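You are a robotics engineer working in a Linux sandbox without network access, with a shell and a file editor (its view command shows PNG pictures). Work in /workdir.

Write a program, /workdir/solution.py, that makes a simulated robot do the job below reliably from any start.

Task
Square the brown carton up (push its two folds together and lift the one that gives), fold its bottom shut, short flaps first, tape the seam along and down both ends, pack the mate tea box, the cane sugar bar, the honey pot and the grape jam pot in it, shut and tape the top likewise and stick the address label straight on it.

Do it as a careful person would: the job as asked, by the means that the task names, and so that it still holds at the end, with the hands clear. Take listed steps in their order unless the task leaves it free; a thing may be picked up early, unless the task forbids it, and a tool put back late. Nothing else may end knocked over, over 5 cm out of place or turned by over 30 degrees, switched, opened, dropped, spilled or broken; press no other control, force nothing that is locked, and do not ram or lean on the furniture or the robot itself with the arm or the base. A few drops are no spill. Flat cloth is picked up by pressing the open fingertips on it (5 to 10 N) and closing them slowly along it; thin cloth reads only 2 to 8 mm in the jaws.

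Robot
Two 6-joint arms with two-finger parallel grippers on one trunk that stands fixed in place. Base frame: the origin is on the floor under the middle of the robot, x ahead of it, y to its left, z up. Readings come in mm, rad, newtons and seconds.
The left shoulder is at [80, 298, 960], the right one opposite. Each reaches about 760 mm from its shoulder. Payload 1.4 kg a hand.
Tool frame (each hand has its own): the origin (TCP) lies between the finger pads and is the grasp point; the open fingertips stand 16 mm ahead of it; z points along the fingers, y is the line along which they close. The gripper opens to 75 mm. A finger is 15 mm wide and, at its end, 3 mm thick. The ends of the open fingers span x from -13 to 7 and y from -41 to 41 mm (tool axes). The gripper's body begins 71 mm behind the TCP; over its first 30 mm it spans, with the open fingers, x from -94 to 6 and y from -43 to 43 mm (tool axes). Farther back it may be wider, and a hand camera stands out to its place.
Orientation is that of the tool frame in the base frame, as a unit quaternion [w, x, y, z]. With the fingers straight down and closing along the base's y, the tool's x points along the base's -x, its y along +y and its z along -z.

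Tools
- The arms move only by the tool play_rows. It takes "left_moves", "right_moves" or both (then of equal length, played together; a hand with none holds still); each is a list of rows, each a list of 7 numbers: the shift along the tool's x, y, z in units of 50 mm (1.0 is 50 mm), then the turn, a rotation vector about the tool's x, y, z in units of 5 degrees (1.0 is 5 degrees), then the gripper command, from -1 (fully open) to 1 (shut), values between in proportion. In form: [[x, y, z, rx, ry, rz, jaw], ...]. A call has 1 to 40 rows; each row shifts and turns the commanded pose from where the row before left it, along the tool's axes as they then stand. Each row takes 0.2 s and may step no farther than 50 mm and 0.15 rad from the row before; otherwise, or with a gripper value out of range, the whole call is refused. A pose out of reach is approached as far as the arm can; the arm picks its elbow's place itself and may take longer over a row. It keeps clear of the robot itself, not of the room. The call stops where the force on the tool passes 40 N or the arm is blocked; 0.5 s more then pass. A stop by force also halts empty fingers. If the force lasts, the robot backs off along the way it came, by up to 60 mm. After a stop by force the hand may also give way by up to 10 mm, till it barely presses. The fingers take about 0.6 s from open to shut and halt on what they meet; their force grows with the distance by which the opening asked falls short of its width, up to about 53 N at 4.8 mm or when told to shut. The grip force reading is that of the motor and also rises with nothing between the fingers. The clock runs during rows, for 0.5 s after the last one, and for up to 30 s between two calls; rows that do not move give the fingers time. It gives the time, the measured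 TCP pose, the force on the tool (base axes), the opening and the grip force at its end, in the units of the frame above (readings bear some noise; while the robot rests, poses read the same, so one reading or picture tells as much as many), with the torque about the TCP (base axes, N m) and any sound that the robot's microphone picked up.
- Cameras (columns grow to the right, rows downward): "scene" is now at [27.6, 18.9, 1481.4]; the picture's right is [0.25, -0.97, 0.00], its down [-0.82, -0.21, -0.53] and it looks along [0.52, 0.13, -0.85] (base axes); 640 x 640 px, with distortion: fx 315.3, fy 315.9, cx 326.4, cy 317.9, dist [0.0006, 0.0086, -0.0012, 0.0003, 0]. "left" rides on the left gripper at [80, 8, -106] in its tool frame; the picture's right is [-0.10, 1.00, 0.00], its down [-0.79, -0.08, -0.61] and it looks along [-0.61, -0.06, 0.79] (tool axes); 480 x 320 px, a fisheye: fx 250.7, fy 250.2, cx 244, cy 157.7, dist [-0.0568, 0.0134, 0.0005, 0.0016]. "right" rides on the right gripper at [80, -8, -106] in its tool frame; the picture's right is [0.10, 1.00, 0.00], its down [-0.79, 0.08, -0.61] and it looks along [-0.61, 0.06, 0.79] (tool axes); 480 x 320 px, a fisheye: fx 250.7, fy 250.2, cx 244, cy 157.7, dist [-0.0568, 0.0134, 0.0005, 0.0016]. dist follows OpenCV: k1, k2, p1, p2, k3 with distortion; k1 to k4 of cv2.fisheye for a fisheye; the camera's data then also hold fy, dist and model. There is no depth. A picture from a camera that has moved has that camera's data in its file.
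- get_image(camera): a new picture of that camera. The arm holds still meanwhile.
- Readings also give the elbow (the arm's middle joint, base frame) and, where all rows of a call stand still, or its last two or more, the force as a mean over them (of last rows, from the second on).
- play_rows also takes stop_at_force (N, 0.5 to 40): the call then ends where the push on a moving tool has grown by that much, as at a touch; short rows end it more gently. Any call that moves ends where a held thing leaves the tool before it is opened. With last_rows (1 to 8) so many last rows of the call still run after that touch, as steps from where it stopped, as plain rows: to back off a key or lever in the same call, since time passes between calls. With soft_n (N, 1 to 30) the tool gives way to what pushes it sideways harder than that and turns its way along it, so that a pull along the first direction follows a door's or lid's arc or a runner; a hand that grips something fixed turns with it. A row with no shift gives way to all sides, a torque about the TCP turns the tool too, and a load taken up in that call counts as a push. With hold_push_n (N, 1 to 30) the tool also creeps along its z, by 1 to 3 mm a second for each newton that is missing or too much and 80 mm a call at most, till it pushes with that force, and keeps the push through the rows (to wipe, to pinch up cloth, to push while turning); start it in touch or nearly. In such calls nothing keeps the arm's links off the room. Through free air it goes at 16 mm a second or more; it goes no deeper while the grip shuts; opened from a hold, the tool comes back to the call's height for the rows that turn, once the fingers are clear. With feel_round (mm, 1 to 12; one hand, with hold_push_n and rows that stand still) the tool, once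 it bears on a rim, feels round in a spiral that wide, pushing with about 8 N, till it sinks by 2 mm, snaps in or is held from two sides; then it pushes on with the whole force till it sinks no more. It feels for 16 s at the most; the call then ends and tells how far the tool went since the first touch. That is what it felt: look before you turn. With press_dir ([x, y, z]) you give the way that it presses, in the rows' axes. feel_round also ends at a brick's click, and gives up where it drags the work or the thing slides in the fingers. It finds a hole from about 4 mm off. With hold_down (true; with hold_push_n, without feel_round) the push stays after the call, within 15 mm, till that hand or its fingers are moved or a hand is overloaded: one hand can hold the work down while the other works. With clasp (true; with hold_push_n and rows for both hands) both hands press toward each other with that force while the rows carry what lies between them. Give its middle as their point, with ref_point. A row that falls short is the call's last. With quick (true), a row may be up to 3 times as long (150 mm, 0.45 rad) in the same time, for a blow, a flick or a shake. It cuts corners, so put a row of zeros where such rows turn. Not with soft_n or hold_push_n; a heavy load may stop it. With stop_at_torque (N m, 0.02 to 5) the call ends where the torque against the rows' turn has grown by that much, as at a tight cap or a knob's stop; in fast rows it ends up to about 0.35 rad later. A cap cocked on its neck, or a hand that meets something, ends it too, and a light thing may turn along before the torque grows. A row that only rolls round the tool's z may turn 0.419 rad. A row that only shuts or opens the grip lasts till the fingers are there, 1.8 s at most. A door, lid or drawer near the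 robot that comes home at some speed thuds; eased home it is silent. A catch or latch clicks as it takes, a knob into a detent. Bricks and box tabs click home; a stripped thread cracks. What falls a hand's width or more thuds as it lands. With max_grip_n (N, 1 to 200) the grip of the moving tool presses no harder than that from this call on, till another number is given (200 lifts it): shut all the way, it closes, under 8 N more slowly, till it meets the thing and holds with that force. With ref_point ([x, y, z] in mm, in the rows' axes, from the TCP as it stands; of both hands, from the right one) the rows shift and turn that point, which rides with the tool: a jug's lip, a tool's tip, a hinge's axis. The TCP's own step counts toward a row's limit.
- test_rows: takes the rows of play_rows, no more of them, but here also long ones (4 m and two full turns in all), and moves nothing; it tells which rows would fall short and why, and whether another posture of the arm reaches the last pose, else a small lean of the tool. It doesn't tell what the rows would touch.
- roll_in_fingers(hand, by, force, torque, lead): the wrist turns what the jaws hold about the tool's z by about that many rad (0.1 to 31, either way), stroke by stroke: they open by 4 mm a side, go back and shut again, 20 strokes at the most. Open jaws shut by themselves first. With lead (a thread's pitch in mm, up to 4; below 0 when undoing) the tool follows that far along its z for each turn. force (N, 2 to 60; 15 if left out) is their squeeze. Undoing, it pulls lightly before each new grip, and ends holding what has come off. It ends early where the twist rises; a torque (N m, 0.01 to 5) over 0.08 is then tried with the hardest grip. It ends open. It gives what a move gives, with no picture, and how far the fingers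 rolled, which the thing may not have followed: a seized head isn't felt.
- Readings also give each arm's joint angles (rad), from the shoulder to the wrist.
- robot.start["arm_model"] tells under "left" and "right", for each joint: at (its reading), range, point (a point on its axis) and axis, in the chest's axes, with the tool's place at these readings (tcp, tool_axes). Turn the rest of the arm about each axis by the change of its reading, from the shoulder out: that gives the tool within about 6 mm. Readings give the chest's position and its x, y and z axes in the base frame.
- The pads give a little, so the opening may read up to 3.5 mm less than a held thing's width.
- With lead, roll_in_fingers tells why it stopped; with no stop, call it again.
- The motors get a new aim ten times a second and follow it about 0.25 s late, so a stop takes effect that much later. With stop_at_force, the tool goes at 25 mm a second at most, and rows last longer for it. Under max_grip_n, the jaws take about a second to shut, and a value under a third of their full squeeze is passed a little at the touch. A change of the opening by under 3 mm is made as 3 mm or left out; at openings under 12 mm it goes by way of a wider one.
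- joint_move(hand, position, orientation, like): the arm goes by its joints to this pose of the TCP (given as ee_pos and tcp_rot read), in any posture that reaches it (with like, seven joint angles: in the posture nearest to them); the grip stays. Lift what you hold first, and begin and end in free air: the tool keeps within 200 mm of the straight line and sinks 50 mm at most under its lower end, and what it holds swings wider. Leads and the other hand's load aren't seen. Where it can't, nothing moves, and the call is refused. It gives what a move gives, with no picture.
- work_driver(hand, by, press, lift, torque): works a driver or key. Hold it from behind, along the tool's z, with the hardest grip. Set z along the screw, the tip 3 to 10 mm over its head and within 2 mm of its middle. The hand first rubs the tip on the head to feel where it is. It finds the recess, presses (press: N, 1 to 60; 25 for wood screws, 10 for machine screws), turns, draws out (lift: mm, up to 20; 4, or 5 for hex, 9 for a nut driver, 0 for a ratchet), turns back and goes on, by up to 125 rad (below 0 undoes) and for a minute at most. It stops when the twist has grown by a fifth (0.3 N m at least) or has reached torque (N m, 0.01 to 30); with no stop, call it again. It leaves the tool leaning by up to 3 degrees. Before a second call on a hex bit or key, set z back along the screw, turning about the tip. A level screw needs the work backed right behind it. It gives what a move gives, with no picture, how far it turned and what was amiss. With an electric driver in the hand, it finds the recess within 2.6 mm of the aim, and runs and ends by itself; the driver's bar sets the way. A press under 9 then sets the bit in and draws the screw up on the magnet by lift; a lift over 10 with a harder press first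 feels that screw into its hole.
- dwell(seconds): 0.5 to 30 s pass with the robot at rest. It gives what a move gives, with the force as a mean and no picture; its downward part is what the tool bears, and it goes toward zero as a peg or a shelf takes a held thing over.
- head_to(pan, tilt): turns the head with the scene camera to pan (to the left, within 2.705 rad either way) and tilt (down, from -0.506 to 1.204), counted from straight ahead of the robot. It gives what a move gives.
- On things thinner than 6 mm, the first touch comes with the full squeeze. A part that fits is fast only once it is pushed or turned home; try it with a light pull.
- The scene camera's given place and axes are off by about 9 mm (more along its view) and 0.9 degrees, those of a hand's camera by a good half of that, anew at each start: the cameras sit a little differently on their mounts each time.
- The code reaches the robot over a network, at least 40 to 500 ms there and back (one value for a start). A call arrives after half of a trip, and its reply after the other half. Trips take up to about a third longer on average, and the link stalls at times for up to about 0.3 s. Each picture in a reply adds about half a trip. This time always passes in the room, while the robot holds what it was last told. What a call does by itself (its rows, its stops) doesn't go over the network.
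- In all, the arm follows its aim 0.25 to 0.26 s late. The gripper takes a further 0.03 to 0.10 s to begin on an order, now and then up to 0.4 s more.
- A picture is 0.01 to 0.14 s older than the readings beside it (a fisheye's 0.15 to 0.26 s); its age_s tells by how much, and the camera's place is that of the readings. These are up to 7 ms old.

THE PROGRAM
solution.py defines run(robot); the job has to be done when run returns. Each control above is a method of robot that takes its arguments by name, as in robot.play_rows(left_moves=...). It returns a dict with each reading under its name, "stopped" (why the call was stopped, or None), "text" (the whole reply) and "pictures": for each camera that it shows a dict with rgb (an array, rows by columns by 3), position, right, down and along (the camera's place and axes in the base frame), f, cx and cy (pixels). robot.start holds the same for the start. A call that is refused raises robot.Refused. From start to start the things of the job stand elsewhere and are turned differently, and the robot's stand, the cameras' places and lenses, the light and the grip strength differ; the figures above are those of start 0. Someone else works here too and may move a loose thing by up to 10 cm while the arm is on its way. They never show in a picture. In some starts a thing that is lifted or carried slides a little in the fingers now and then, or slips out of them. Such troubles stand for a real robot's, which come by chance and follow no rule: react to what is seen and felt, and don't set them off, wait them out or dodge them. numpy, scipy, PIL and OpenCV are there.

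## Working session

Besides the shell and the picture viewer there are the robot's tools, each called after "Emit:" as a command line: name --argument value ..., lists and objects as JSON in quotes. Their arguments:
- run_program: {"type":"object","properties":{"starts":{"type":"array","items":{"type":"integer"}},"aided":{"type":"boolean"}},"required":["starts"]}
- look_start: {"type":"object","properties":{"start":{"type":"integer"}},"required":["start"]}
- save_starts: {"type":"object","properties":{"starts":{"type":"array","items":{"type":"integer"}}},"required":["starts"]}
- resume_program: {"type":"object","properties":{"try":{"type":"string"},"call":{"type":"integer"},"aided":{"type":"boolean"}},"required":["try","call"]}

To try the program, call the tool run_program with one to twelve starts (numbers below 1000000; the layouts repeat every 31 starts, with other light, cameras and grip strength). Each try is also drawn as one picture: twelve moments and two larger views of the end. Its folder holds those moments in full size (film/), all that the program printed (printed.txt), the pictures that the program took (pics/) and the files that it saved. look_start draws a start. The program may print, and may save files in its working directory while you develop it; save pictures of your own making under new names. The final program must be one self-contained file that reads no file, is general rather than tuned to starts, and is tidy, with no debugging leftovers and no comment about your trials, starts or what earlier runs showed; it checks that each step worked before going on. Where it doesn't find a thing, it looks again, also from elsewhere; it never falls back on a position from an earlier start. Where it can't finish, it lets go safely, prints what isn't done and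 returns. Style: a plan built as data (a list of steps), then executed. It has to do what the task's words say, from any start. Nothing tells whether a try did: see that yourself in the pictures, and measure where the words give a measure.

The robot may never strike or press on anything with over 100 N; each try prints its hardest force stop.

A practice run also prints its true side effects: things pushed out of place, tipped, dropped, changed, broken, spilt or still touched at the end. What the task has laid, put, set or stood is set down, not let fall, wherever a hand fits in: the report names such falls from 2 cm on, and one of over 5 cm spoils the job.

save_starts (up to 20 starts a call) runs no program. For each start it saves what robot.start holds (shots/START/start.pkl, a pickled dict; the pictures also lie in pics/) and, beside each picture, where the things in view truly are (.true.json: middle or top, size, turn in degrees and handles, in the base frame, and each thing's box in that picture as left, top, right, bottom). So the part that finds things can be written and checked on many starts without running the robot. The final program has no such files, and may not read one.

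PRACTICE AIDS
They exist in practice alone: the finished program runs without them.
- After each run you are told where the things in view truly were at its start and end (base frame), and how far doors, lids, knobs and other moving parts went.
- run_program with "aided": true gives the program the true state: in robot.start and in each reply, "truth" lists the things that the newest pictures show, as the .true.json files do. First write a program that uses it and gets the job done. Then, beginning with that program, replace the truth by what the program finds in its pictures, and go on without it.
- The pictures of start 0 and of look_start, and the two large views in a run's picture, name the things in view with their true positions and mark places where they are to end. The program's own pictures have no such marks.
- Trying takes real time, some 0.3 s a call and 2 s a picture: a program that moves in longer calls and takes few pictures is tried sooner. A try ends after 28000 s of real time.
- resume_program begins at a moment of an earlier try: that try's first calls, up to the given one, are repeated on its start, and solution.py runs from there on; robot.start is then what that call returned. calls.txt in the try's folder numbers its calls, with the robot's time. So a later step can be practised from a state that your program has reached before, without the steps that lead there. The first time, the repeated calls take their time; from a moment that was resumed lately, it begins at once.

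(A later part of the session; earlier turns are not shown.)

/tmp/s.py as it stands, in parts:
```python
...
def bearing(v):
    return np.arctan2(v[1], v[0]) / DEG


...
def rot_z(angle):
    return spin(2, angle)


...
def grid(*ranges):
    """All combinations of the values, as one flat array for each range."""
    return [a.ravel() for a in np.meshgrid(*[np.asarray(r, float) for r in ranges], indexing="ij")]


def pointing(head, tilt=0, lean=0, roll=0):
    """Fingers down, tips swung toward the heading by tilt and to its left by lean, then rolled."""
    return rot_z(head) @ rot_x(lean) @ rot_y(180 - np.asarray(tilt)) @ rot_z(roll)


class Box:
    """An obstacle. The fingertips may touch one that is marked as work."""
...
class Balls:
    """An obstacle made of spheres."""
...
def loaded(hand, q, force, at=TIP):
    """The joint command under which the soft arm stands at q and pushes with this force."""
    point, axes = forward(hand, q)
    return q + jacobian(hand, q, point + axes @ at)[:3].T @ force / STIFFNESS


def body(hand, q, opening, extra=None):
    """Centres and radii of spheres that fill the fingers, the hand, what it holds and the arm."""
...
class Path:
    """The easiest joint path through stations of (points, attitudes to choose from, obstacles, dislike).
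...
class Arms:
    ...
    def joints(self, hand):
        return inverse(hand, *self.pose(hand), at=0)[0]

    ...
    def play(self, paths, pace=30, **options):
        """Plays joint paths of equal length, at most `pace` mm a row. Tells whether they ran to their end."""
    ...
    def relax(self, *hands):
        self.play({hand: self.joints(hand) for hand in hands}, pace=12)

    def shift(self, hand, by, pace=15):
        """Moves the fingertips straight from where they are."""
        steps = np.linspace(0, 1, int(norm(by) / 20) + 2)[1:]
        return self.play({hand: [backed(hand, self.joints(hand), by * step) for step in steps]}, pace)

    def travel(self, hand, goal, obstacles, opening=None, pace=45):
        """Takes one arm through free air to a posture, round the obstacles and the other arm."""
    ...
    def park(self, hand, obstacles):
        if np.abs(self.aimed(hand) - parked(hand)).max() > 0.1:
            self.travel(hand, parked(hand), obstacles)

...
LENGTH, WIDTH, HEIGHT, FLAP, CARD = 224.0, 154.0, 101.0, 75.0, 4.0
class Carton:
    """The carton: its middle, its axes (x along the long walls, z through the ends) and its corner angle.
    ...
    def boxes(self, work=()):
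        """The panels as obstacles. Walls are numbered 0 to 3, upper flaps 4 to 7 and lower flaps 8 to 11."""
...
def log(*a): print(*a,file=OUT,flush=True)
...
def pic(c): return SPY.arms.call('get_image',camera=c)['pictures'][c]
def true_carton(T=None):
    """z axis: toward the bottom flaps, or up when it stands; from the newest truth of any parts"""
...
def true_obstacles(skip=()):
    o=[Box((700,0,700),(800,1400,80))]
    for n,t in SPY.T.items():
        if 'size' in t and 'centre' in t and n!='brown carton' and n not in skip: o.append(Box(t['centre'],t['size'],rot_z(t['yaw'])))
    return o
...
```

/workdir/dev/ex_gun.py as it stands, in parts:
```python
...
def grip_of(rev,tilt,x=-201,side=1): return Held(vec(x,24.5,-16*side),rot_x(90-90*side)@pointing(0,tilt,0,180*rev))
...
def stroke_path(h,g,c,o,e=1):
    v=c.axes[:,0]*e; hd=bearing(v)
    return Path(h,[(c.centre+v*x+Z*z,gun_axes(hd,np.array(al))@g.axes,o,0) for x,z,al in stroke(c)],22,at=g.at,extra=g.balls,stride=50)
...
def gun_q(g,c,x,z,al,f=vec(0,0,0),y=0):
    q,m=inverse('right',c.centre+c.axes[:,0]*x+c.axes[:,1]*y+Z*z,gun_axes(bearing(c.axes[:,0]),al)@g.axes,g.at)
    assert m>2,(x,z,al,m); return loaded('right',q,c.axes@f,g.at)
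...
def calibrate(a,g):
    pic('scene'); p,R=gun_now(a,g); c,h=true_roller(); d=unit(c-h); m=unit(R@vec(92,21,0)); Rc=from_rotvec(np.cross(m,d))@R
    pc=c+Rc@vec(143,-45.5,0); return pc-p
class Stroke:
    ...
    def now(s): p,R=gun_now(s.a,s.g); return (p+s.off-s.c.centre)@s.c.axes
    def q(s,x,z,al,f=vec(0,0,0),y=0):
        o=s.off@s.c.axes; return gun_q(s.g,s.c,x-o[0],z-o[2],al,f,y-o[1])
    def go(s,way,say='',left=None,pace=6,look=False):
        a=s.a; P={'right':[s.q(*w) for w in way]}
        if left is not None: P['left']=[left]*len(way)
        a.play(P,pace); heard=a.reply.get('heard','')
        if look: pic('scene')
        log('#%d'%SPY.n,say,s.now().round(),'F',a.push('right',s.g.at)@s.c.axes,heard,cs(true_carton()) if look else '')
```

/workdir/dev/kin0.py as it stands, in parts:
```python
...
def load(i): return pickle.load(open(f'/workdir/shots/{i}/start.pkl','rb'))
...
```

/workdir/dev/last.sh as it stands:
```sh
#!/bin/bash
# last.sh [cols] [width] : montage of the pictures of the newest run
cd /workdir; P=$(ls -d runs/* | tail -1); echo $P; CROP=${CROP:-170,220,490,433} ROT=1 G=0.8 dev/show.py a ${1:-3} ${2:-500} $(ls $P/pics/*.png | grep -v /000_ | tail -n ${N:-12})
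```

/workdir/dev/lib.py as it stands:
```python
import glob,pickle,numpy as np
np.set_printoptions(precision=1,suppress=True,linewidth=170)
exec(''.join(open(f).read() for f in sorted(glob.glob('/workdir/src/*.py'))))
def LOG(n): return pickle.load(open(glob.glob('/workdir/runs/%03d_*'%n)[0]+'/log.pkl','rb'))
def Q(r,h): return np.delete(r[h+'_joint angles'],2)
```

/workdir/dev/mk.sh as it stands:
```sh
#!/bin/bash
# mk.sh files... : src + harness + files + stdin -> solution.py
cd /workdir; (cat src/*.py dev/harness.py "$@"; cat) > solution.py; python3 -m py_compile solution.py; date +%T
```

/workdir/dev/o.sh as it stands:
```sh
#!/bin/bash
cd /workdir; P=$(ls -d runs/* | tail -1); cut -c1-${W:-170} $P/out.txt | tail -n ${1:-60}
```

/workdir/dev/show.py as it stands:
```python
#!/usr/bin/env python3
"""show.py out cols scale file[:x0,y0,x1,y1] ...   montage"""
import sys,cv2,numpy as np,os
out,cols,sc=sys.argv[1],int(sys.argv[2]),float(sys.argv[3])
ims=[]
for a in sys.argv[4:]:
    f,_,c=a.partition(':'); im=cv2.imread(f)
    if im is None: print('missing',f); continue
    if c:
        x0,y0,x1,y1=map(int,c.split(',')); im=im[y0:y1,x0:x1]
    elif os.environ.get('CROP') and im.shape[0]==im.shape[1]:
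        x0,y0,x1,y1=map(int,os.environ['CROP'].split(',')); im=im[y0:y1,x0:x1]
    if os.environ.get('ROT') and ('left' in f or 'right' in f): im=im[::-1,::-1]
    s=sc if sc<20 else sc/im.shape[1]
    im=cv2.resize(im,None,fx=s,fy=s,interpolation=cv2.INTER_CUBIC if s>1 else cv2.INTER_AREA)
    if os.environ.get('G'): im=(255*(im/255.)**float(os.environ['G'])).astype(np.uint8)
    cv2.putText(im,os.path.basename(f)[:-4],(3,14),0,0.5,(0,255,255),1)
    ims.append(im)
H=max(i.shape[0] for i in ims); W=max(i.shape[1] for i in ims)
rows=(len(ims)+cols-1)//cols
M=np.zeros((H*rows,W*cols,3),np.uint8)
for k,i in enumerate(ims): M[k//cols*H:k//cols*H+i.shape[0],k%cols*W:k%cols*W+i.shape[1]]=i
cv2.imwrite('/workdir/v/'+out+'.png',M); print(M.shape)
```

```bash
cd /workdir; W=230 dev/o.sh; N=6 CROP=210,210,450,420 dev/last.sh 3 500
```

```text
[ 6.8  3.9 13.2]
#218 touch [126.   2.  10.] F [-0.1 -0.3  0.1]  
#219 press [123.   0.   9.] F [-2.8 -0.4 -0.1]  
#221 up [123.  -3.  37.] F [-2.9 -0.8  0.8]  C[452 -20 866] yaw -53 up [ 0  0 57] corner 89 U[90 90 87 88] L[0 0 0 1]
#222 above [119.   1.  71.] F [ 0.4 -1.4  1. ]  
#224 down [101.   3.  62.] F [ 0.4 -0.6  0.5]  
#226 press [103.  -0.  59.] F [-0.3 -1.5 -5. ] rip C[452 -20 866] yaw -53 up [ 0  0 57] corner 89 U[90 90 90 90] L[0 0 0 1]
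#227 top [80.  1. 58.] F [-1.7 -1.7 -7.2] rip 
#228 top [52.  2. 59.] F [-1.3 -1.4 -7.5] rip 
#229 top [27.  1. 59.] F [-1.3 -1.2 -7.6] rip 
C[452 -20 866] yaw -53 up [ 0  0 57] corner 89 U[90 90 90 90] L[0 0 0 1]
#235 top [-8.  1. 60.] F [-0.9 -1.  -7.4] rip, rip 
#236 top [-43.   2.  60.] F [-0.8 -0.5 -7.7] rip, rip 
#237 top [-78.   3.  60.] F [-1.1 -0.8 -7.5] rip, rip 
#239 top [-115.    6.   60.] F [-0.3 -0.4 -7.9] rip C[442  -6 879] yaw -53 up [-4  6 57] corner 89 U[90 90 90 90] L[0 0 0 1]
runs/050_start5
(876, 1500, 3)
```

View /workdir/v/a.png

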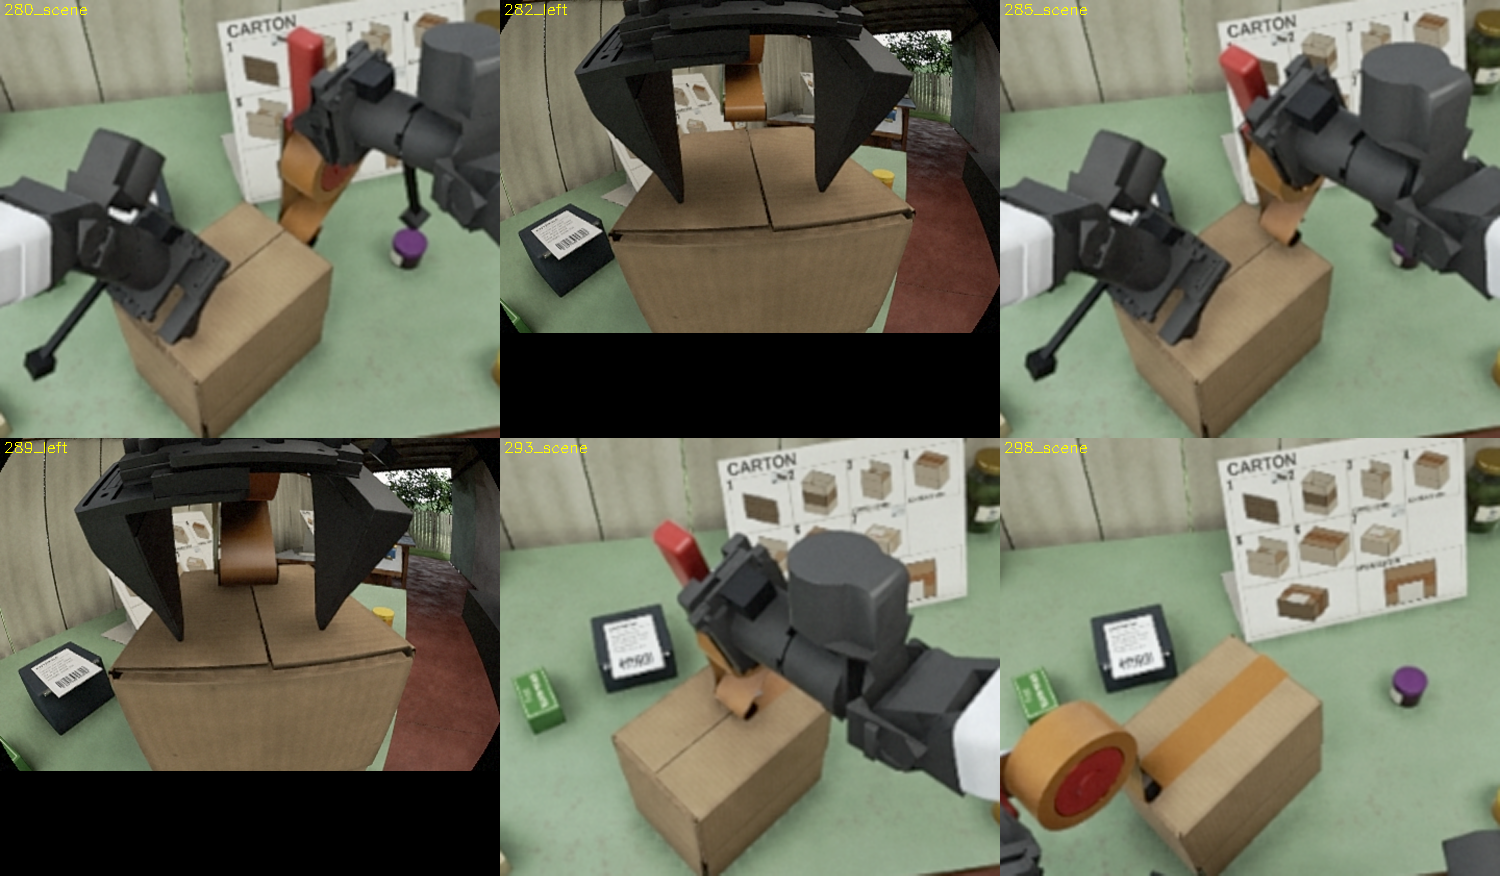

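```bash
cd /workdir; cat >> dev/ex_gun.py <<'E'
def steady_path(c,o):
    tl,ln,ro,x=grid((0,15,30,45),(-45,-30,-15,0),(-90,-45,0,45,90),(-20,20,60)); A=pointing(bearing(c.axes[:,0]),tl,ln,ro); top=c.centre+Z*(HEIGHT/2+CARD)+c.axes[:,0]*x[:,None]+c.axes[:,1]*48
    p=Path('left',[(top+Z*z,A,o,abs(ln)/100+tl/150) for z in (40,2)],0,rigid=True); p.choice=np.c_[tl,ln,ro,x][p.picks[0]]; return p
def near_sweep(g,c):
    return [Balls(*body('right',gun_q(g,c,x,z,al),22,g.balls)) for x,z,al in ((-60,66,40),(-110,66,30),(-126,0,25),(-126,0,45),(-126,0,70))]
E
cat > dev/t3.py <<'E'
exec(open('/workdir/dev/lib.py').read()); exec(open('/workdir/dev/ex_gun.py').read())
TABLE=[Box((700,0,700),(800,1400,80))]; g=grip_of(1,10,-192)
for z in (866,795):
  for yaw in (-60,-50,-40,-30):
    print('z',z,'yaw',yaw)
    for x in (400,450,500,550):
        row=[]
        for y in (-120,-60,0,60,120):
            c=Carton((x,y,z),rot_z(yaw),[90]*4,[90*(z<800)]*4); o=TABLE+c.boxes(work=[4,5,6,7])
            try:
                s1=stroke_path('right',g,c,o).strain; s2=steady_path(c,o+near_sweep(g,c)).strain; row.append('%5.1f/%-5.1f'%(min(s1,99),min(s2,99)))
            except AssertionError: row.append('    --     ')
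        print(x,' '.join(row))
E
time python3 dev/t3.py
```

```text
z 866 yaw -60
400   2.0/23.5    2.5/28.3   23.9/40.3   24.6/57.8      --     
450   2.0/28.8    2.0/30.9    2.0/47.7    2.0/52.9      --     
500   2.0/34.7    2.0/38.6    2.0/44.2      --          --     
550   2.0/47.9    2.0/40.0    2.0/54.0      --          --     
z 866 yaw -50
400  24.6/1.4    26.9/1.6    28.7/27.6   30.0/36.3   30.9/48.6 
450   2.0/1.6     2.0/2.2     2.0/27.7    2.0/38.7   23.1/57.7 
500   2.0/24.2    2.0/25.5    2.0/30.0    2.0/40.0    2.0/47.3 
550   2.0/34.7    2.0/34.7    2.0/37.0    2.0/38.6      --     
z 866 yaw -40
400  30.7/0.5    30.8/0.6    33.3/2.0    34.7/29.1   35.2/37.9 
450   2.0/1.0     2.0/1.0     2.0/1.6     2.4/26.6   24.2/34.7 
500   2.0/1.4     2.0/2.0     2.0/1.9     2.0/25.8    2.0/34.9 
550   2.0/2.0     2.0/2.0     2.0/24.2    2.0/28.3    2.0/37.8 
z 866 yaw -30
400   2.3/0.5    35.7/0.2    35.7/0.2    36.9/1.3    37.9/34.7 
450   2.0/0.9     2.0/0.5     2.0/0.6     2.3/1.6    23.8/26.1 
500   2.0/1.0     2.0/1.0     2.0/1.0     2.0/1.6     2.0/23.0 
550   2.0/1.6     2.0/1.0     2.0/1.4     2.0/1.6    75.6/24.4 
z 795 yaw -60
400   2.0/1.6     2.5/1.6    24.3/32.7   26.7/41.9      --     
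450   2.0/23.3    2.0/24.3    2.0/34.0    2.0/53.9      --     
500   2.0/28.9    2.0/32.0    2.0/39.5      --          --     
550   2.0/35.2    2.0/38.9    2.0/39.9      --          --     
z 795 yaw -50
400  24.6/0.9    27.1/1.4    28.7/1.8    30.8/32.1   33.3/36.5 
450   2.0/1.5     2.0/1.6     2.0/1.6     2.0/29.8   23.9/41.6 
500   2.0/1.6     2.0/2.2     2.0/23.8    2.0/29.3    2.0/44.9 
550   2.0/24.3    2.0/26.1    2.0/29.7    2.0/34.7      --     
z 795 yaw -40
400  30.7/0.2    30.8/0.3    33.7/1.4    34.9/23.7   36.7/28.0 
450   2.0/0.6     2.0/0.5     2.0/1.4     2.3/1.6    24.3/29.7 
500   2.0/1.0     2.0/1.0     2.0/1.4     2.0/1.6     2.0/25.9 
550   2.0/1.6     2.0/2.0     2.0/1.6     2.0/23.8    2.0/25.6 
z 795 yaw -30
400     --       35.7/0.2    35.7/0.1    37.5/0.6    38.4/23.2 
450     --          --        2.0/0.2     2.2/1.4    23.7/23.3 
500     --          --        2.0/0.5     2.0/1.3     2.0/1.4  
550     --        2.0/1.0     2.0/1.0     2.0/1.1     2.0/1.7  
real	0m13.213s
user	0m11.063s
sys	0m2.140s
```

```bash
cd /workdir; dev/mk.sh dev/_r.py dev/ex_gun.py <<'E'
def main(a):
    o=true_obstacles(['red tape gun']); c=true_carton(); g=a.load['right']=grip_of(1,10,-192); L=114; top=54.5
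    c=Carton(c.centre,rot_z(bearing(c.axes[:,0])),[90]*4); ql=a.joints('left'); v=c.axes[:,0]
    S=Stroke(a,g,c,calibrate(a,g)); log(S.off@c.axes)
    hold=lambda f:loaded('left',ql,-Z*16+v*f)
    S.go([(L+25,top-62,96),(L+8,top-62,96)],'touch'); x=S.now()[0]
    for k,f in enumerate((0.5,1,1.5,2,3)):
        S.go([(x,top-62+12*k,96,-X*f)],'press %.1f'%f,hold(f)); x=S.now()[0]
        S.go([(x,top-50+12*k,96,-X*f)],'up',hold(f)); x=S.now()[0]
    S.go([(x,top+5,90,-X*1),(x-4,top+20,85)],'above',hold(1)); pic('left')
    S.go([(L-10,top+20,78),(L-12,top+6,75)],'down',hold(1)); z=S.now()[2]
    S.go([(L-12,z,75,-Z*6)],'press',hold(1),look=True); z=S.now()[2]
    for x in (80,55,30): S.go([(x,z,75,-Z*6-X*1)],'top',hold(1)); z=S.now()[2]
    a.relax('left'); a.shift('left',Z*60-v*40); a.park('left',o+c.boxes())
    for x,al in ((0,65),(-35,55),(-70,40)): S.go([(x,z,al,-Z*5-X*1)],'top'); z=S.now()[2]
    o+=c.boxes(work=[4,5,6,7]); p=steady_path(c,o+[Balls(*body('right',gun_q(g,c,x,z,al),22,g.balls)) for x,z,al in ((-70,66,40),(-126,0,25),(-126,0,50))]); log(p.strain,p.choice)
    a.travel('left',p.q[0],o,0); a.play({'left':p.q[1]},8); a.play({'left':loaded('left',p.q[1],-Z*12)},8); pic('scene')
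E
dev/fake.py 5
```

```text
07:31:33
[ 6.8  3.9 13.2]
26.185546454088765 [ 30. -15.  45. -20.]
```

Emit:
resume_program --try "049_start5" --call 216 --aided true

```text
start 5: the program ran to its end; ended at 678 s after 30 calls; force stops 0; side effects: farm carton back bottom is still touched; farm gun is still touched; picture: runs/051_start5/film.png
truly, at the start (base frame, mm): brown carton middle [423.0, -1.0, 742.0], turned -76.0 degrees; mate tea box middle [645.0, 262.0, 761.0], turned -159.0 degrees; brown carton inside top [380.0, -11.0, 818.0], turned -76.0 degrees; cane sugar bar middle [397.0, 318.0, 758.0], turned 39.0 degrees; honey pot middle [362.0, -393.0, 763.0], turned 47.0 degrees; grape jam pot middle [581.0, -316.0, 763.0], turned 133.0 degrees; address label middle [689.0, 104.0, 815.0], turned -81.0 degrees; red tape gun middle [504.0, -516.0, 769.0], turned 2.0 degrees; brown carton right bottom flap middle [385.0, -201.0, 744.0], turned to -0.0 degrees (shut 90.0, open 0.0); brown carton back bottom flap middle [373.0, -167.0, 751.0], turned to 0.0 degrees (shut 90.0, open 0.0); brown carton right wall middle [468.0, -180.0, 744.0], turned to 2.0 degrees (shut 90.0, open 0.0)
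truly, at the end (base frame, mm): brown carton middle [390.0, -65.0, 866.0], turned -53.0 degrees; mate tea box middle [645.0, 262.0, 761.0], turned -159.0 degrees; brown carton inside top [452.0, -19.0, 911.0], turned -53.0 degrees; cane sugar bar middle [397.0, 318.0, 758.0], turned 39.0 degrees; honey pot middle [362.0, -393.0, 763.0], turned 47.0 degrees; grape jam pot middle [581.0, -316.0, 763.0], turned 133.0 degrees; address label middle [689.0, 104.0, 815.0], turned -81.0 degrees; brown carton back bottom flap middle [484.0, 3.0, 917.0], turned to 89.9 degrees (shut 90.0, open 0.0); red tape gun middle [342.0, 114.0, 1054.0], turned -49.0 degrees; brown carton left bottom flap middle [408.0, 39.0, 913.0], turned to 90.0 degrees (shut 90.0, open 0.0); brown carton back wall middle [514.0, 26.0, 866.0], turned to 90.7 degrees (shut 90.0, open 0.0); brown carton front bottom flap middle [421.0, -42.0, 917.0], turned to 90.3 degrees (shut 90.0, open 0.0); brown carton left wall middle [385.0, 70.0, 866.0], turned to 89.3 degrees (shut 90.0, open 0.0); brown carton right bottom flap middle [497.0, -78.0, 913.0], turned to 90.0 degrees (shut 90.0, open 0.0); brown carton back top flap middle [514.0, 26.0, 778.0], turned to 0.5 degrees (shut 90.0, open 0.0); brown carton left top flap middle [385.0, 70.0, 781.0], turned to -0.0 degrees (shut 90.0, open 0.0)
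truly, parts that move: brown carton right bottom flap turns from 90 (shut) to 0 (open) degrees: -0 at the start, -0 to 90 on the way, 90 at the end; brown carton back bottom flap turns from 90 (shut) to 0 (open) degrees: 0 at the start, 0 to 90.1 on the way, 89.9 at the end; brown carton right wall turns from 90 (shut) to 0 (open) degrees: 2 at the start, 2 to 89.3 on the way, 89.3 at the end; brown carton left bottom flap turns from 90 (shut) to 0 (open) degrees: 89.2 at the start, 89.2 to 90 on the way, 90 at the end; brown carton left wall turns from 90 (shut) to 0 (open) degrees: 89.3 at the start, 89.3 to 89.3 on the way, 89.3 at the end; brown carton front bottom flap turns from 90 (shut) to 0 (open) degrees: 81.1 at the start, 81.1 to 90.3 on the way, 90.3 at the end; brown carton back wall turns from 90 (shut) to 0 (open) degrees: 90.7 at the start, 90.7 to 90.7 on the way, 90.7 at the end; brown carton left top flap turns from 90 (shut) to 0 (open) degrees: -0 at the start, -0 to -0 on the way, -0 at the end
```

```bash
cd /workdir; W=230 dev/o.sh; N=3 CROP=170,210,450,420 dev/last.sh 3 500
```

```text
[ 6.8  3.9 13.2]
#218 touch [125.   1.  -8.] F [-0.2  0.7 -0.5]  
#219 press 0.5 [126.   1.  -8.] F [-0.5 -0.  -0.2]  
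#220 up [125.  -1.  -0.] F [-0.2 -1.   1. ]  
#221 press 1.0 [124.  -0.   0.] F [-0.7 -0.6  0.4]  
#222 up [124.  -1.  11.] F [-0.7 -0.6  0.1]  
#223 press 1.5 [123.  -1.  13.] F [-1.3 -0.4  0. ]  
#224 up [123.  -1.  22.] F [-1.2 -0.9  0.7]  
#225 press 2.0 [123.  -1.  23.] F [-1.8 -0.6  0.4]  
#226 up [122.  -3.  33.] F [-1.8 -0.7  0.9]  
#227 press 3.0 [121.  -3.  34.] F [-2.9 -0.5  0.6]  
#228 up [121.  -3.  44.] F [-2.9 -1.3  1.2]  
#229 above [116.   2.  71.] F [ 0.4 -1.6  1. ]  
#231 down [102.   5.  62.] F [ 0.1 -1.6  1. ]  
#233 press [104.  -0.  59.] F [-0.4 -1.6 -4.9] rip C[452 -20 866] yaw -53 up [ 0  0 57] corner 89 U[90 90 90 90] L[0 0 0 1]
#234 top [81.  1. 59.] F [-1.2 -1.2 -5.4] rip 
#235 top [55.  2. 60.] F [-1.  -1.3 -5.2] rip 
#236 top [29.  2. 60.] F [-1.  -1.3 -5.4] rip 
#240 top [-5.  0. 60.] F [-0.4 -0.6 -4.4] rip, rip 
#241 top [-40.   1.  61.] F [-0.6 -0.7 -4.2] rip, rip 
#242 top [-75.   3.  62.] F [-1.1 -1.3 -4.1] rip, rip 
26.185546454088765 [ 30. -15.  45. -20.]
runs/051_start5
(375, 1500, 3)
```

View /workdir/v/a.png

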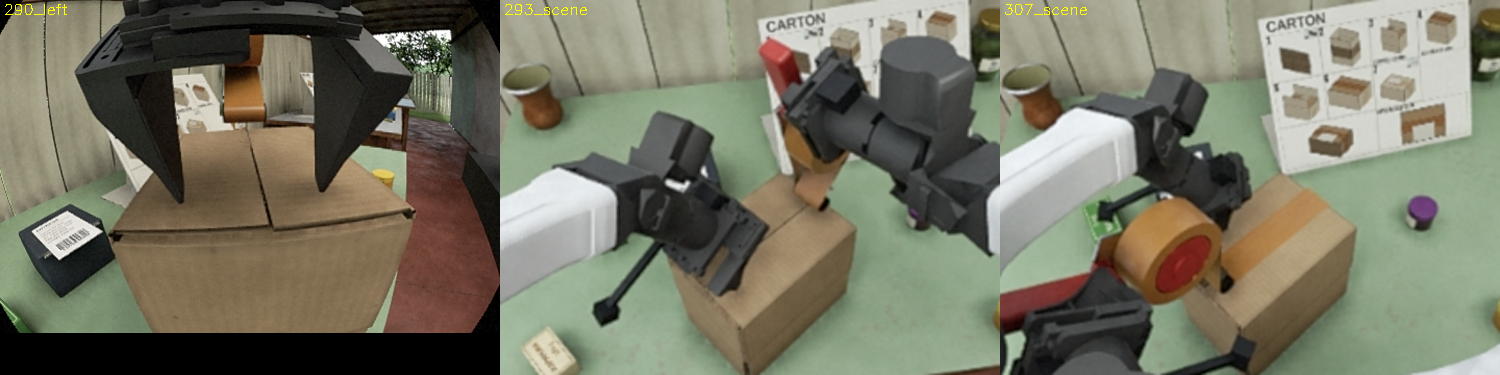

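```bash
cd /workdir; ls; ls src dev; wc -l src/* dev/*.py
```

```text
__pycache__
dev
pics
runs
shots
solution.py
src
start0
v
dev:
_r.py
base0.py
bot.py
ex1.py
ex_fold.py
ex_gun.py
ex_long.py
ex_turn.py
fake.py
harness.py
kin.py
kin0.py
last.sh
lay.py
lib.py
mk.sh
mont.py
o.sh
res.py
s1.py
show.py
stiff.py
t1.py
t2.py
t3.py
tr.py

src:
10_geometry.py
20_arm.py
30_motion.py
40_things.py
  104 src/10_geometry.py
  194 src/20_arm.py
  190 src/30_motion.py
   48 src/40_things.py
    1 dev/_r.py
   33 dev/base0.py
  137 dev/bot.py
   15 dev/ex1.py
   41 dev/ex_fold.py
   58 dev/ex_gun.py
   42 dev/ex_long.py
   40 dev/ex_turn.py
   22 dev/fake.py
   68 dev/harness.py
   77 dev/kin.py
   21 dev/kin0.py
   23 dev/lay.py
    5 dev/lib.py
   13 dev/mont.py
    7 dev/res.py
   15 dev/s1.py
   23 dev/show.py
   18 dev/stiff.py
   29 dev/t1.py
   17 dev/t2.py
   13 dev/t3.py
   25 dev/tr.py
 1279 total
```

```bash
cd /workdir; cat src/10_geometry.py src/20_arm.py
```

```text
import cv2
import numpy as np
from scipy.sparse.csgraph import dijkstra
from scipy.spatial.transform import Rotation

# ---------------------------------------------------------------- geometry
# Lengths are in mm and forces in N. Joint angles are in rad, all other angles in degrees.

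DEG = np.pi / 180
X, Y, Z = np.eye(3)


def vec(*parts):
    return np.array(parts, float)


def unit(v):
    v = np.asarray(v, float)
    return v / np.linalg.norm(v, axis=-1, keepdims=True)


def norm(v):
    return np.linalg.norm(v, axis=-1)


def wrap(angle, period=360):
    return (angle + period / 2) % period - period / 2


def heading(angle):
    return rot_z(angle)[..., 0]


def bearing(v):
    return np.arctan2(v[1], v[0]) / DEG


def spin(axis, angle):
    """Rotation matrices about the x, y or z axis (0, 1, 2), for one angle or an array of them."""
    angle = np.asarray(angle, float) * DEG
    i, j = (axis + 1) % 3, (axis + 2) % 3
    m = np.zeros(angle.shape + (3, 3))
    m[..., axis, axis] = 1
    m[..., i, i] = m[..., j, j] = np.cos(angle)
    m[..., j, i] = np.sin(angle)
    m[..., i, j] = -np.sin(angle)
    return m


def rot_x(angle):
    return spin(0, angle)


def rot_y(angle):
    return spin(1, angle)


def rot_z(angle):
    return spin(2, angle)


def from_rotvec(w):
    return Rotation.from_rotvec(w).as_matrix()


def to_rotvec(m):
    return Rotation.from_matrix(m).as_rotvec()


def grid(*ranges):
    """All combinations of the values, as one flat array for each range."""
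    return [a.ravel() for a in np.meshgrid(*[np.asarray(r, float) for r in ranges], indexing="ij")]


def pointing(head, tilt=0, lean=0, roll=0):
    """Fingers down, tips swung toward the heading by tilt and to its left by lean, then rolled."""
    return rot_z(head) @ rot_x(lean) @ rot_y(180 - np.asarray(tilt)) @ rot_z(roll)


class Box:
    """An obstacle. The fingertips may touch one that is marked as work."""

    def __init__(self, centre, size, axes=np.eye(3), work=False):
        self.centre, self.half = np.asarray(centre, float), np.asarray(size, float) / 2
        self.axes, self.work = axes, work

    def distance(self, points):
        d = np.abs((points - self.centre) @ self.axes) - self.half
        return norm(np.maximum(d, 0)) + np.minimum(d.max(-1), 0)


class Balls:
    """An obstacle made of spheres."""

    work = False

    def __init__(self, centres, radii):
        self.centres, self.radii = centres, radii

    def distance(self, points):
        square = (points ** 2).sum(-1)[..., None] + (self.centres ** 2).sum(-1) - 2 * points @ self.centres.T
        return (np.sqrt(np.maximum(square, 0)) - self.radii).min(-1)


# ---------------------------------------------------------------- arm model

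HANDS = ("left", "right")
SIDE = {"left": 1, "right": -1}
OTHER = {"left": "right", "right": "left"}
UPPER_ARM, FOREARM, FOREARM_BEND, WRIST_LINK = 264.0, np.hypot(245, 60), np.arctan2(60, 245), 74.0
WRIST_TO_TCP = vec(44, 0, 166.3)
JOINT_LOW = vec(-2.58, -1.535, 0.035, -1.535, -1.535, -2.059)
JOINT_HIGH = vec(2.58, 2.059, 3.054, 1.535, 1.535, 2.059)
STIFFNESS = vec(80, 80, 80, 10, 10, 10)
FRICTION = vec(0.5, 0.8, 0.8, 0.1, 0.08, 0.08)
TIP = vec(-3, 0, 16)
FULL_OPENING = 75.0
TRUNK = [Box((25, 0, 820), (180, 720, 160)), Box((0, 0, 1200), (90, 80, 700))]

FINGER_BALLS = np.array([(x, y, z, r) for xs, y, z, r in (
    ((-9, 3), 2, 12, 3.5), ((-17, -8, 1), 4, -4, 6), ((-27, -15, -2), 7, -25, 9), ((-40, -22, -7), 13, -52, 14))
    for x in xs], float)
PALM_BALLS = np.array([(x, y, -82, 14) for x in (-80, -55, -30, -8) for y in (-36, 0, 36)] + [
    (-44, 0, -110, 30), (-44, 0, -140, 30), (-44, 0, -170, 32), (10, 0, -130, 10), (45, 0, -125, 10),
    (90, 0, -116, 20)], float)
TIP_BALLS = 4


def arm_base(hand):
    return vec(60, 300 * SIDE[hand], 960)


def links(hand, q):
    """Shoulder, elbow, wrist and wrist centre, and the frames after joints 1, 4, 5 and 6."""
    q = np.asarray(q, float) / DEG
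    base = rot_z(q[..., 0])
    shoulder = arm_base(hand) + base @ vec(20, 0, 0)
    elbow = shoulder + base @ rot_y(q[..., 1]) @ vec(0, 0, UPPER_ARM)
    fore = base @ rot_y(q[..., 1] + q[..., 2] - 90)
    wrist = elbow + fore @ vec(245, 0, 60)
    pitched = fore @ rot_y(q[..., 3])
    centre = wrist + pitched @ vec(WRIST_LINK, 0, 0)
    yawed = pitched @ rot_z(q[..., 4])
    return (shoulder, elbow, wrist, centre), (base, pitched, yawed, yawed @ rot_x(q[..., 5]) @ rot_y(90))


def forward(hand, q):
    points, frames = links(hand, q)
    return points[3] + frames[3] @ WRIST_TO_TCP, frames[3]


def inverse(hand, point, axes, at=TIP):
    """Joint angles that bring the tool's point `at` to a pose, and their margin to the limits (degrees)."""
    c = point - axes @ (WRIST_TO_TCP + at) - arm_base(hand)
    q0 = np.arctan2(c[..., 1], c[..., 0])
    m = rot_z(-q0 / DEG) @ axes @ rot_y(-90)
    q4 = np.arcsin(np.clip(m[..., 1, 0], -1, 1))
    pitch = np.arctan2(-m[..., 2, 0], m[..., 0, 0])
    rest = rot_z(-q4 / DEG) @ rot_y(-pitch / DEG) @ m
    q5 = np.arctan2(rest[..., 2, 1], rest[..., 1, 1])
    out = np.hypot(c[..., 0], c[..., 1]) - 20 - WRIST_LINK * np.cos(pitch)
    up = c[..., 2] + WRIST_LINK * np.sin(pitch)
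    span = np.hypot(out, up)
    bend = np.arccos(np.clip((span ** 2 - UPPER_ARM ** 2 - FOREARM ** 2) / (2 * UPPER_ARM * FOREARM), -1, 1))
    q1 = np.arctan2(out, up) - np.arctan2(FOREARM * np.sin(bend), UPPER_ARM + FOREARM * np.cos(bend))
    q2 = bend + FOREARM_BEND
    q = np.stack([q0, q1, q2, pitch - q1 - q2 + np.pi / 2, q4, q5], -1)
    return q, np.minimum(joint_margin(q), (UPPER_ARM + FOREARM - 4 - span) * 0.6)


def nearest(hand, point, axes, at=TIP):
    """As inverse, but the attitude gives way where the wrist is at its limits."""
    for _ in range(8):
        q = within_reach(inverse(hand, point, axes, at)[0], 3)
        axes = forward(hand, q)[1]
    return q


def within_reach(q, margin=1):
    return np.clip(q, JOINT_LOW + (vec(0, 0, 23, 0, 0, 0) + margin) * DEG, JOINT_HIGH - margin * DEG)


def backed(hand, q, by):
    point, axes = forward(hand, q)
    return nearest(hand, point + axes @ TIP + by, axes)


def touching(point, normal, axes):
    """Where the middle of the shut fingertips is when they touch a face at this point."""
    return point + normal * (np.abs(normal @ axes) @ vec(8, 2.5, 0))[..., None]


def joint_margin(q):
    return np.minimum(q - JOINT_LOW, JOINT_HIGH - q).min(-1) / DEG


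def jacobian(hand, q, point):
    """Speed (m/rad) of a point that rides with the tool, above the tool's rate of turn."""
    (shoulder, elbow, wrist, centre), (base, pitched, yawed, _) = links(hand, q)
    origins = np.array([arm_base(hand), shoulder, elbow, wrist, centre, centre])
    axes = np.array([Z, base[:, 1], base[:, 1], base[:, 1], pitched[:, 2], yawed[:, 0]])
    return np.vstack([np.cross(axes, point - origins).T / 1000, axes.T])


def loaded(hand, q, force, at=TIP):
    """The joint command under which the soft arm stands at q and pushes with this force."""
    point, axes = forward(hand, q)
    return q + jacobian(hand, q, point + axes @ at)[:3].T @ force / STIFFNESS


def body(hand, q, opening, extra=None):
    """Centres and radii of spheres that fill the fingers, the hand, what it holds and the arm."""
    fingers = np.repeat(FINGER_BALLS, 2, axis=0)
    fingers[:, 1] = (fingers[:, 1] + opening / 2) * np.tile([1, -1], len(FINGER_BALLS))
    tool = np.vstack([fingers, PALM_BALLS] + ([] if extra is None else [extra]))
    (shoulder, elbow, wrist, centre), (_, pitched, _, axes) = links(hand, q)
    riding = centre[..., None, :] + (tool[:, :3] + WRIST_TO_TCP) @ np.swapaxes(axes, -1, -2)
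    arm = [centre + 45 * pitched[..., 2], centre + pitched @ vec(5, 0, 76), wrist + 25 * pitched[..., 2], wrist]
    arm += [wrist + (elbow - wrist) * t for t in (0.25, 0.5, 0.75, 1)]
    arm += [elbow + (shoulder - elbow) * t for t in (0.25, 0.5)]
    return np.concatenate([riding, np.stack(arm, -2)], -2), np.r_[tool[:, 3], 34, 34, 36, 38, 40, 42, 45, 50, 50, 50]


def clearance(hand, q, opening, obstacles, extra=None):
    centres, radii = body(hand, q, opening, extra)
    least = np.full(centres.shape[:-2], 200.0)
    for obstacle in obstacles:
        gap = obstacle.distance(centres) - radii
        least = np.minimum(least, gap[..., TIP_BALLS if obstacle.work else 0:].min(-1))
    for part in TRUNK:
        least = np.minimum(least, (part.distance(centres) - radii)[..., :-2].min(-1))
    return least


def strain(margin, gap, roomy=22):
    """How poor a posture is: 0 with ample room, 1 with little, over 20 out of reach or in collision."""
    return (np.maximum(0, 1 - margin / 14) ** 2 * 2 + 40 * (margin < 2.5) + 10 * np.maximum(0, -margin)
            + np.maximum(0, 1 - gap / roomy) ** 2 * 3 + 20 * (gap < 0))


class Path:
    """The easiest joint path through stations of (points, attitudes to choose from, obstacles, dislike).

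    A rigid path makes the same choice at every station. Its strain is that of its worst posture."""

    def __init__(self, hand, stations, opening=0, at=TIP, extra=None, stride=35, roomy=22, rigid=False):
        self.hand, self.opening, self.extra = hand, opening, extra
        solved = [inverse(hand, point, axes.reshape(-1, 3, 3), at) for point, axes, _, _ in stations]
        least = np.min([margin for _, margin in solved], axis=0) if rigid else None
        layers = []
        for (q, margin), (_, _, obstacles, dislike) in zip(solved, stations):
            reach = least if rigid else margin
            keep = np.flatnonzero(reach >= min(2.5, reach.max()))
            cost = strain(margin[keep], clearance(hand, q[keep], opening, obstacles, extra), roomy)
            layers.append((q[keep], keep, cost, cost + (dislike + np.zeros(len(q)))[keep]))
        total, back = layers[0][3], []
        for (before, *_), (q, _, _, cost) in zip(layers, layers[1:]):
            if rigid:
                back.append(np.arange(len(q)))
                total = total + cost + 30 * (np.abs(q - before).max(-1) > stride * DEG)
            else:
                jump = np.abs(q[:, None] - before[None]).max(-1) / DEG / stride
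                through = total + jump ** 2 + 30 * (jump > 1)
                back.append(through.argmin(1))
                total = through.min(1) + cost
        picks = [int(total.argmin())]
        for step in back[::-1]:
            picks.insert(0, step[picks[0]])
        self.q = np.array([layer[0][i] for layer, i in zip(layers, picks)])
        self.picks = [int(layer[1][i]) for layer, i in zip(layers, picks)]
        self.cost = total.min() / len(layers)
        self.strain = max(layer[2][i] for layer, i in zip(layers, picks))
        self.strain += 30 * (np.abs(np.diff(self.q, axis=0)) > stride * DEG).any()

    def padded(self, before, after):
        """Adds a posture at each end, shifted by these vectors, for coming and going."""
        self.q = np.vstack([backed(self.hand, self.q[0], before), self.q, backed(self.hand, self.q[-1], after)])
        return self

    def balls(self, index):
        centres, radii = body(self.hand, self.q[index], self.opening, self.extra)
        return Balls(centres, radii + 6)


def pair_paths(stations, **options):
    """Paths for both hands through their stations that also keep the arms apart."""
    def beside(hand, other):
        return Path(hand, [(point, axes, obstacles + [other.balls(i)], dislike) for i, (point, axes, obstacles, dislike)
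                           in enumerate(stations[hand])], **options)

    pairs = []
    for first in HANDS:
        second = beside(OTHER[first], Path(first, stations[first], **options))
        pairs.append({first: beside(first, second), OTHER[first]: second})
        pairs[-1][OTHER[first]] = beside(OTHER[first], pairs[-1][first])
    return min(pairs, key=lambda pair: sum(path.strain + path.cost for path in pair.values()))
```

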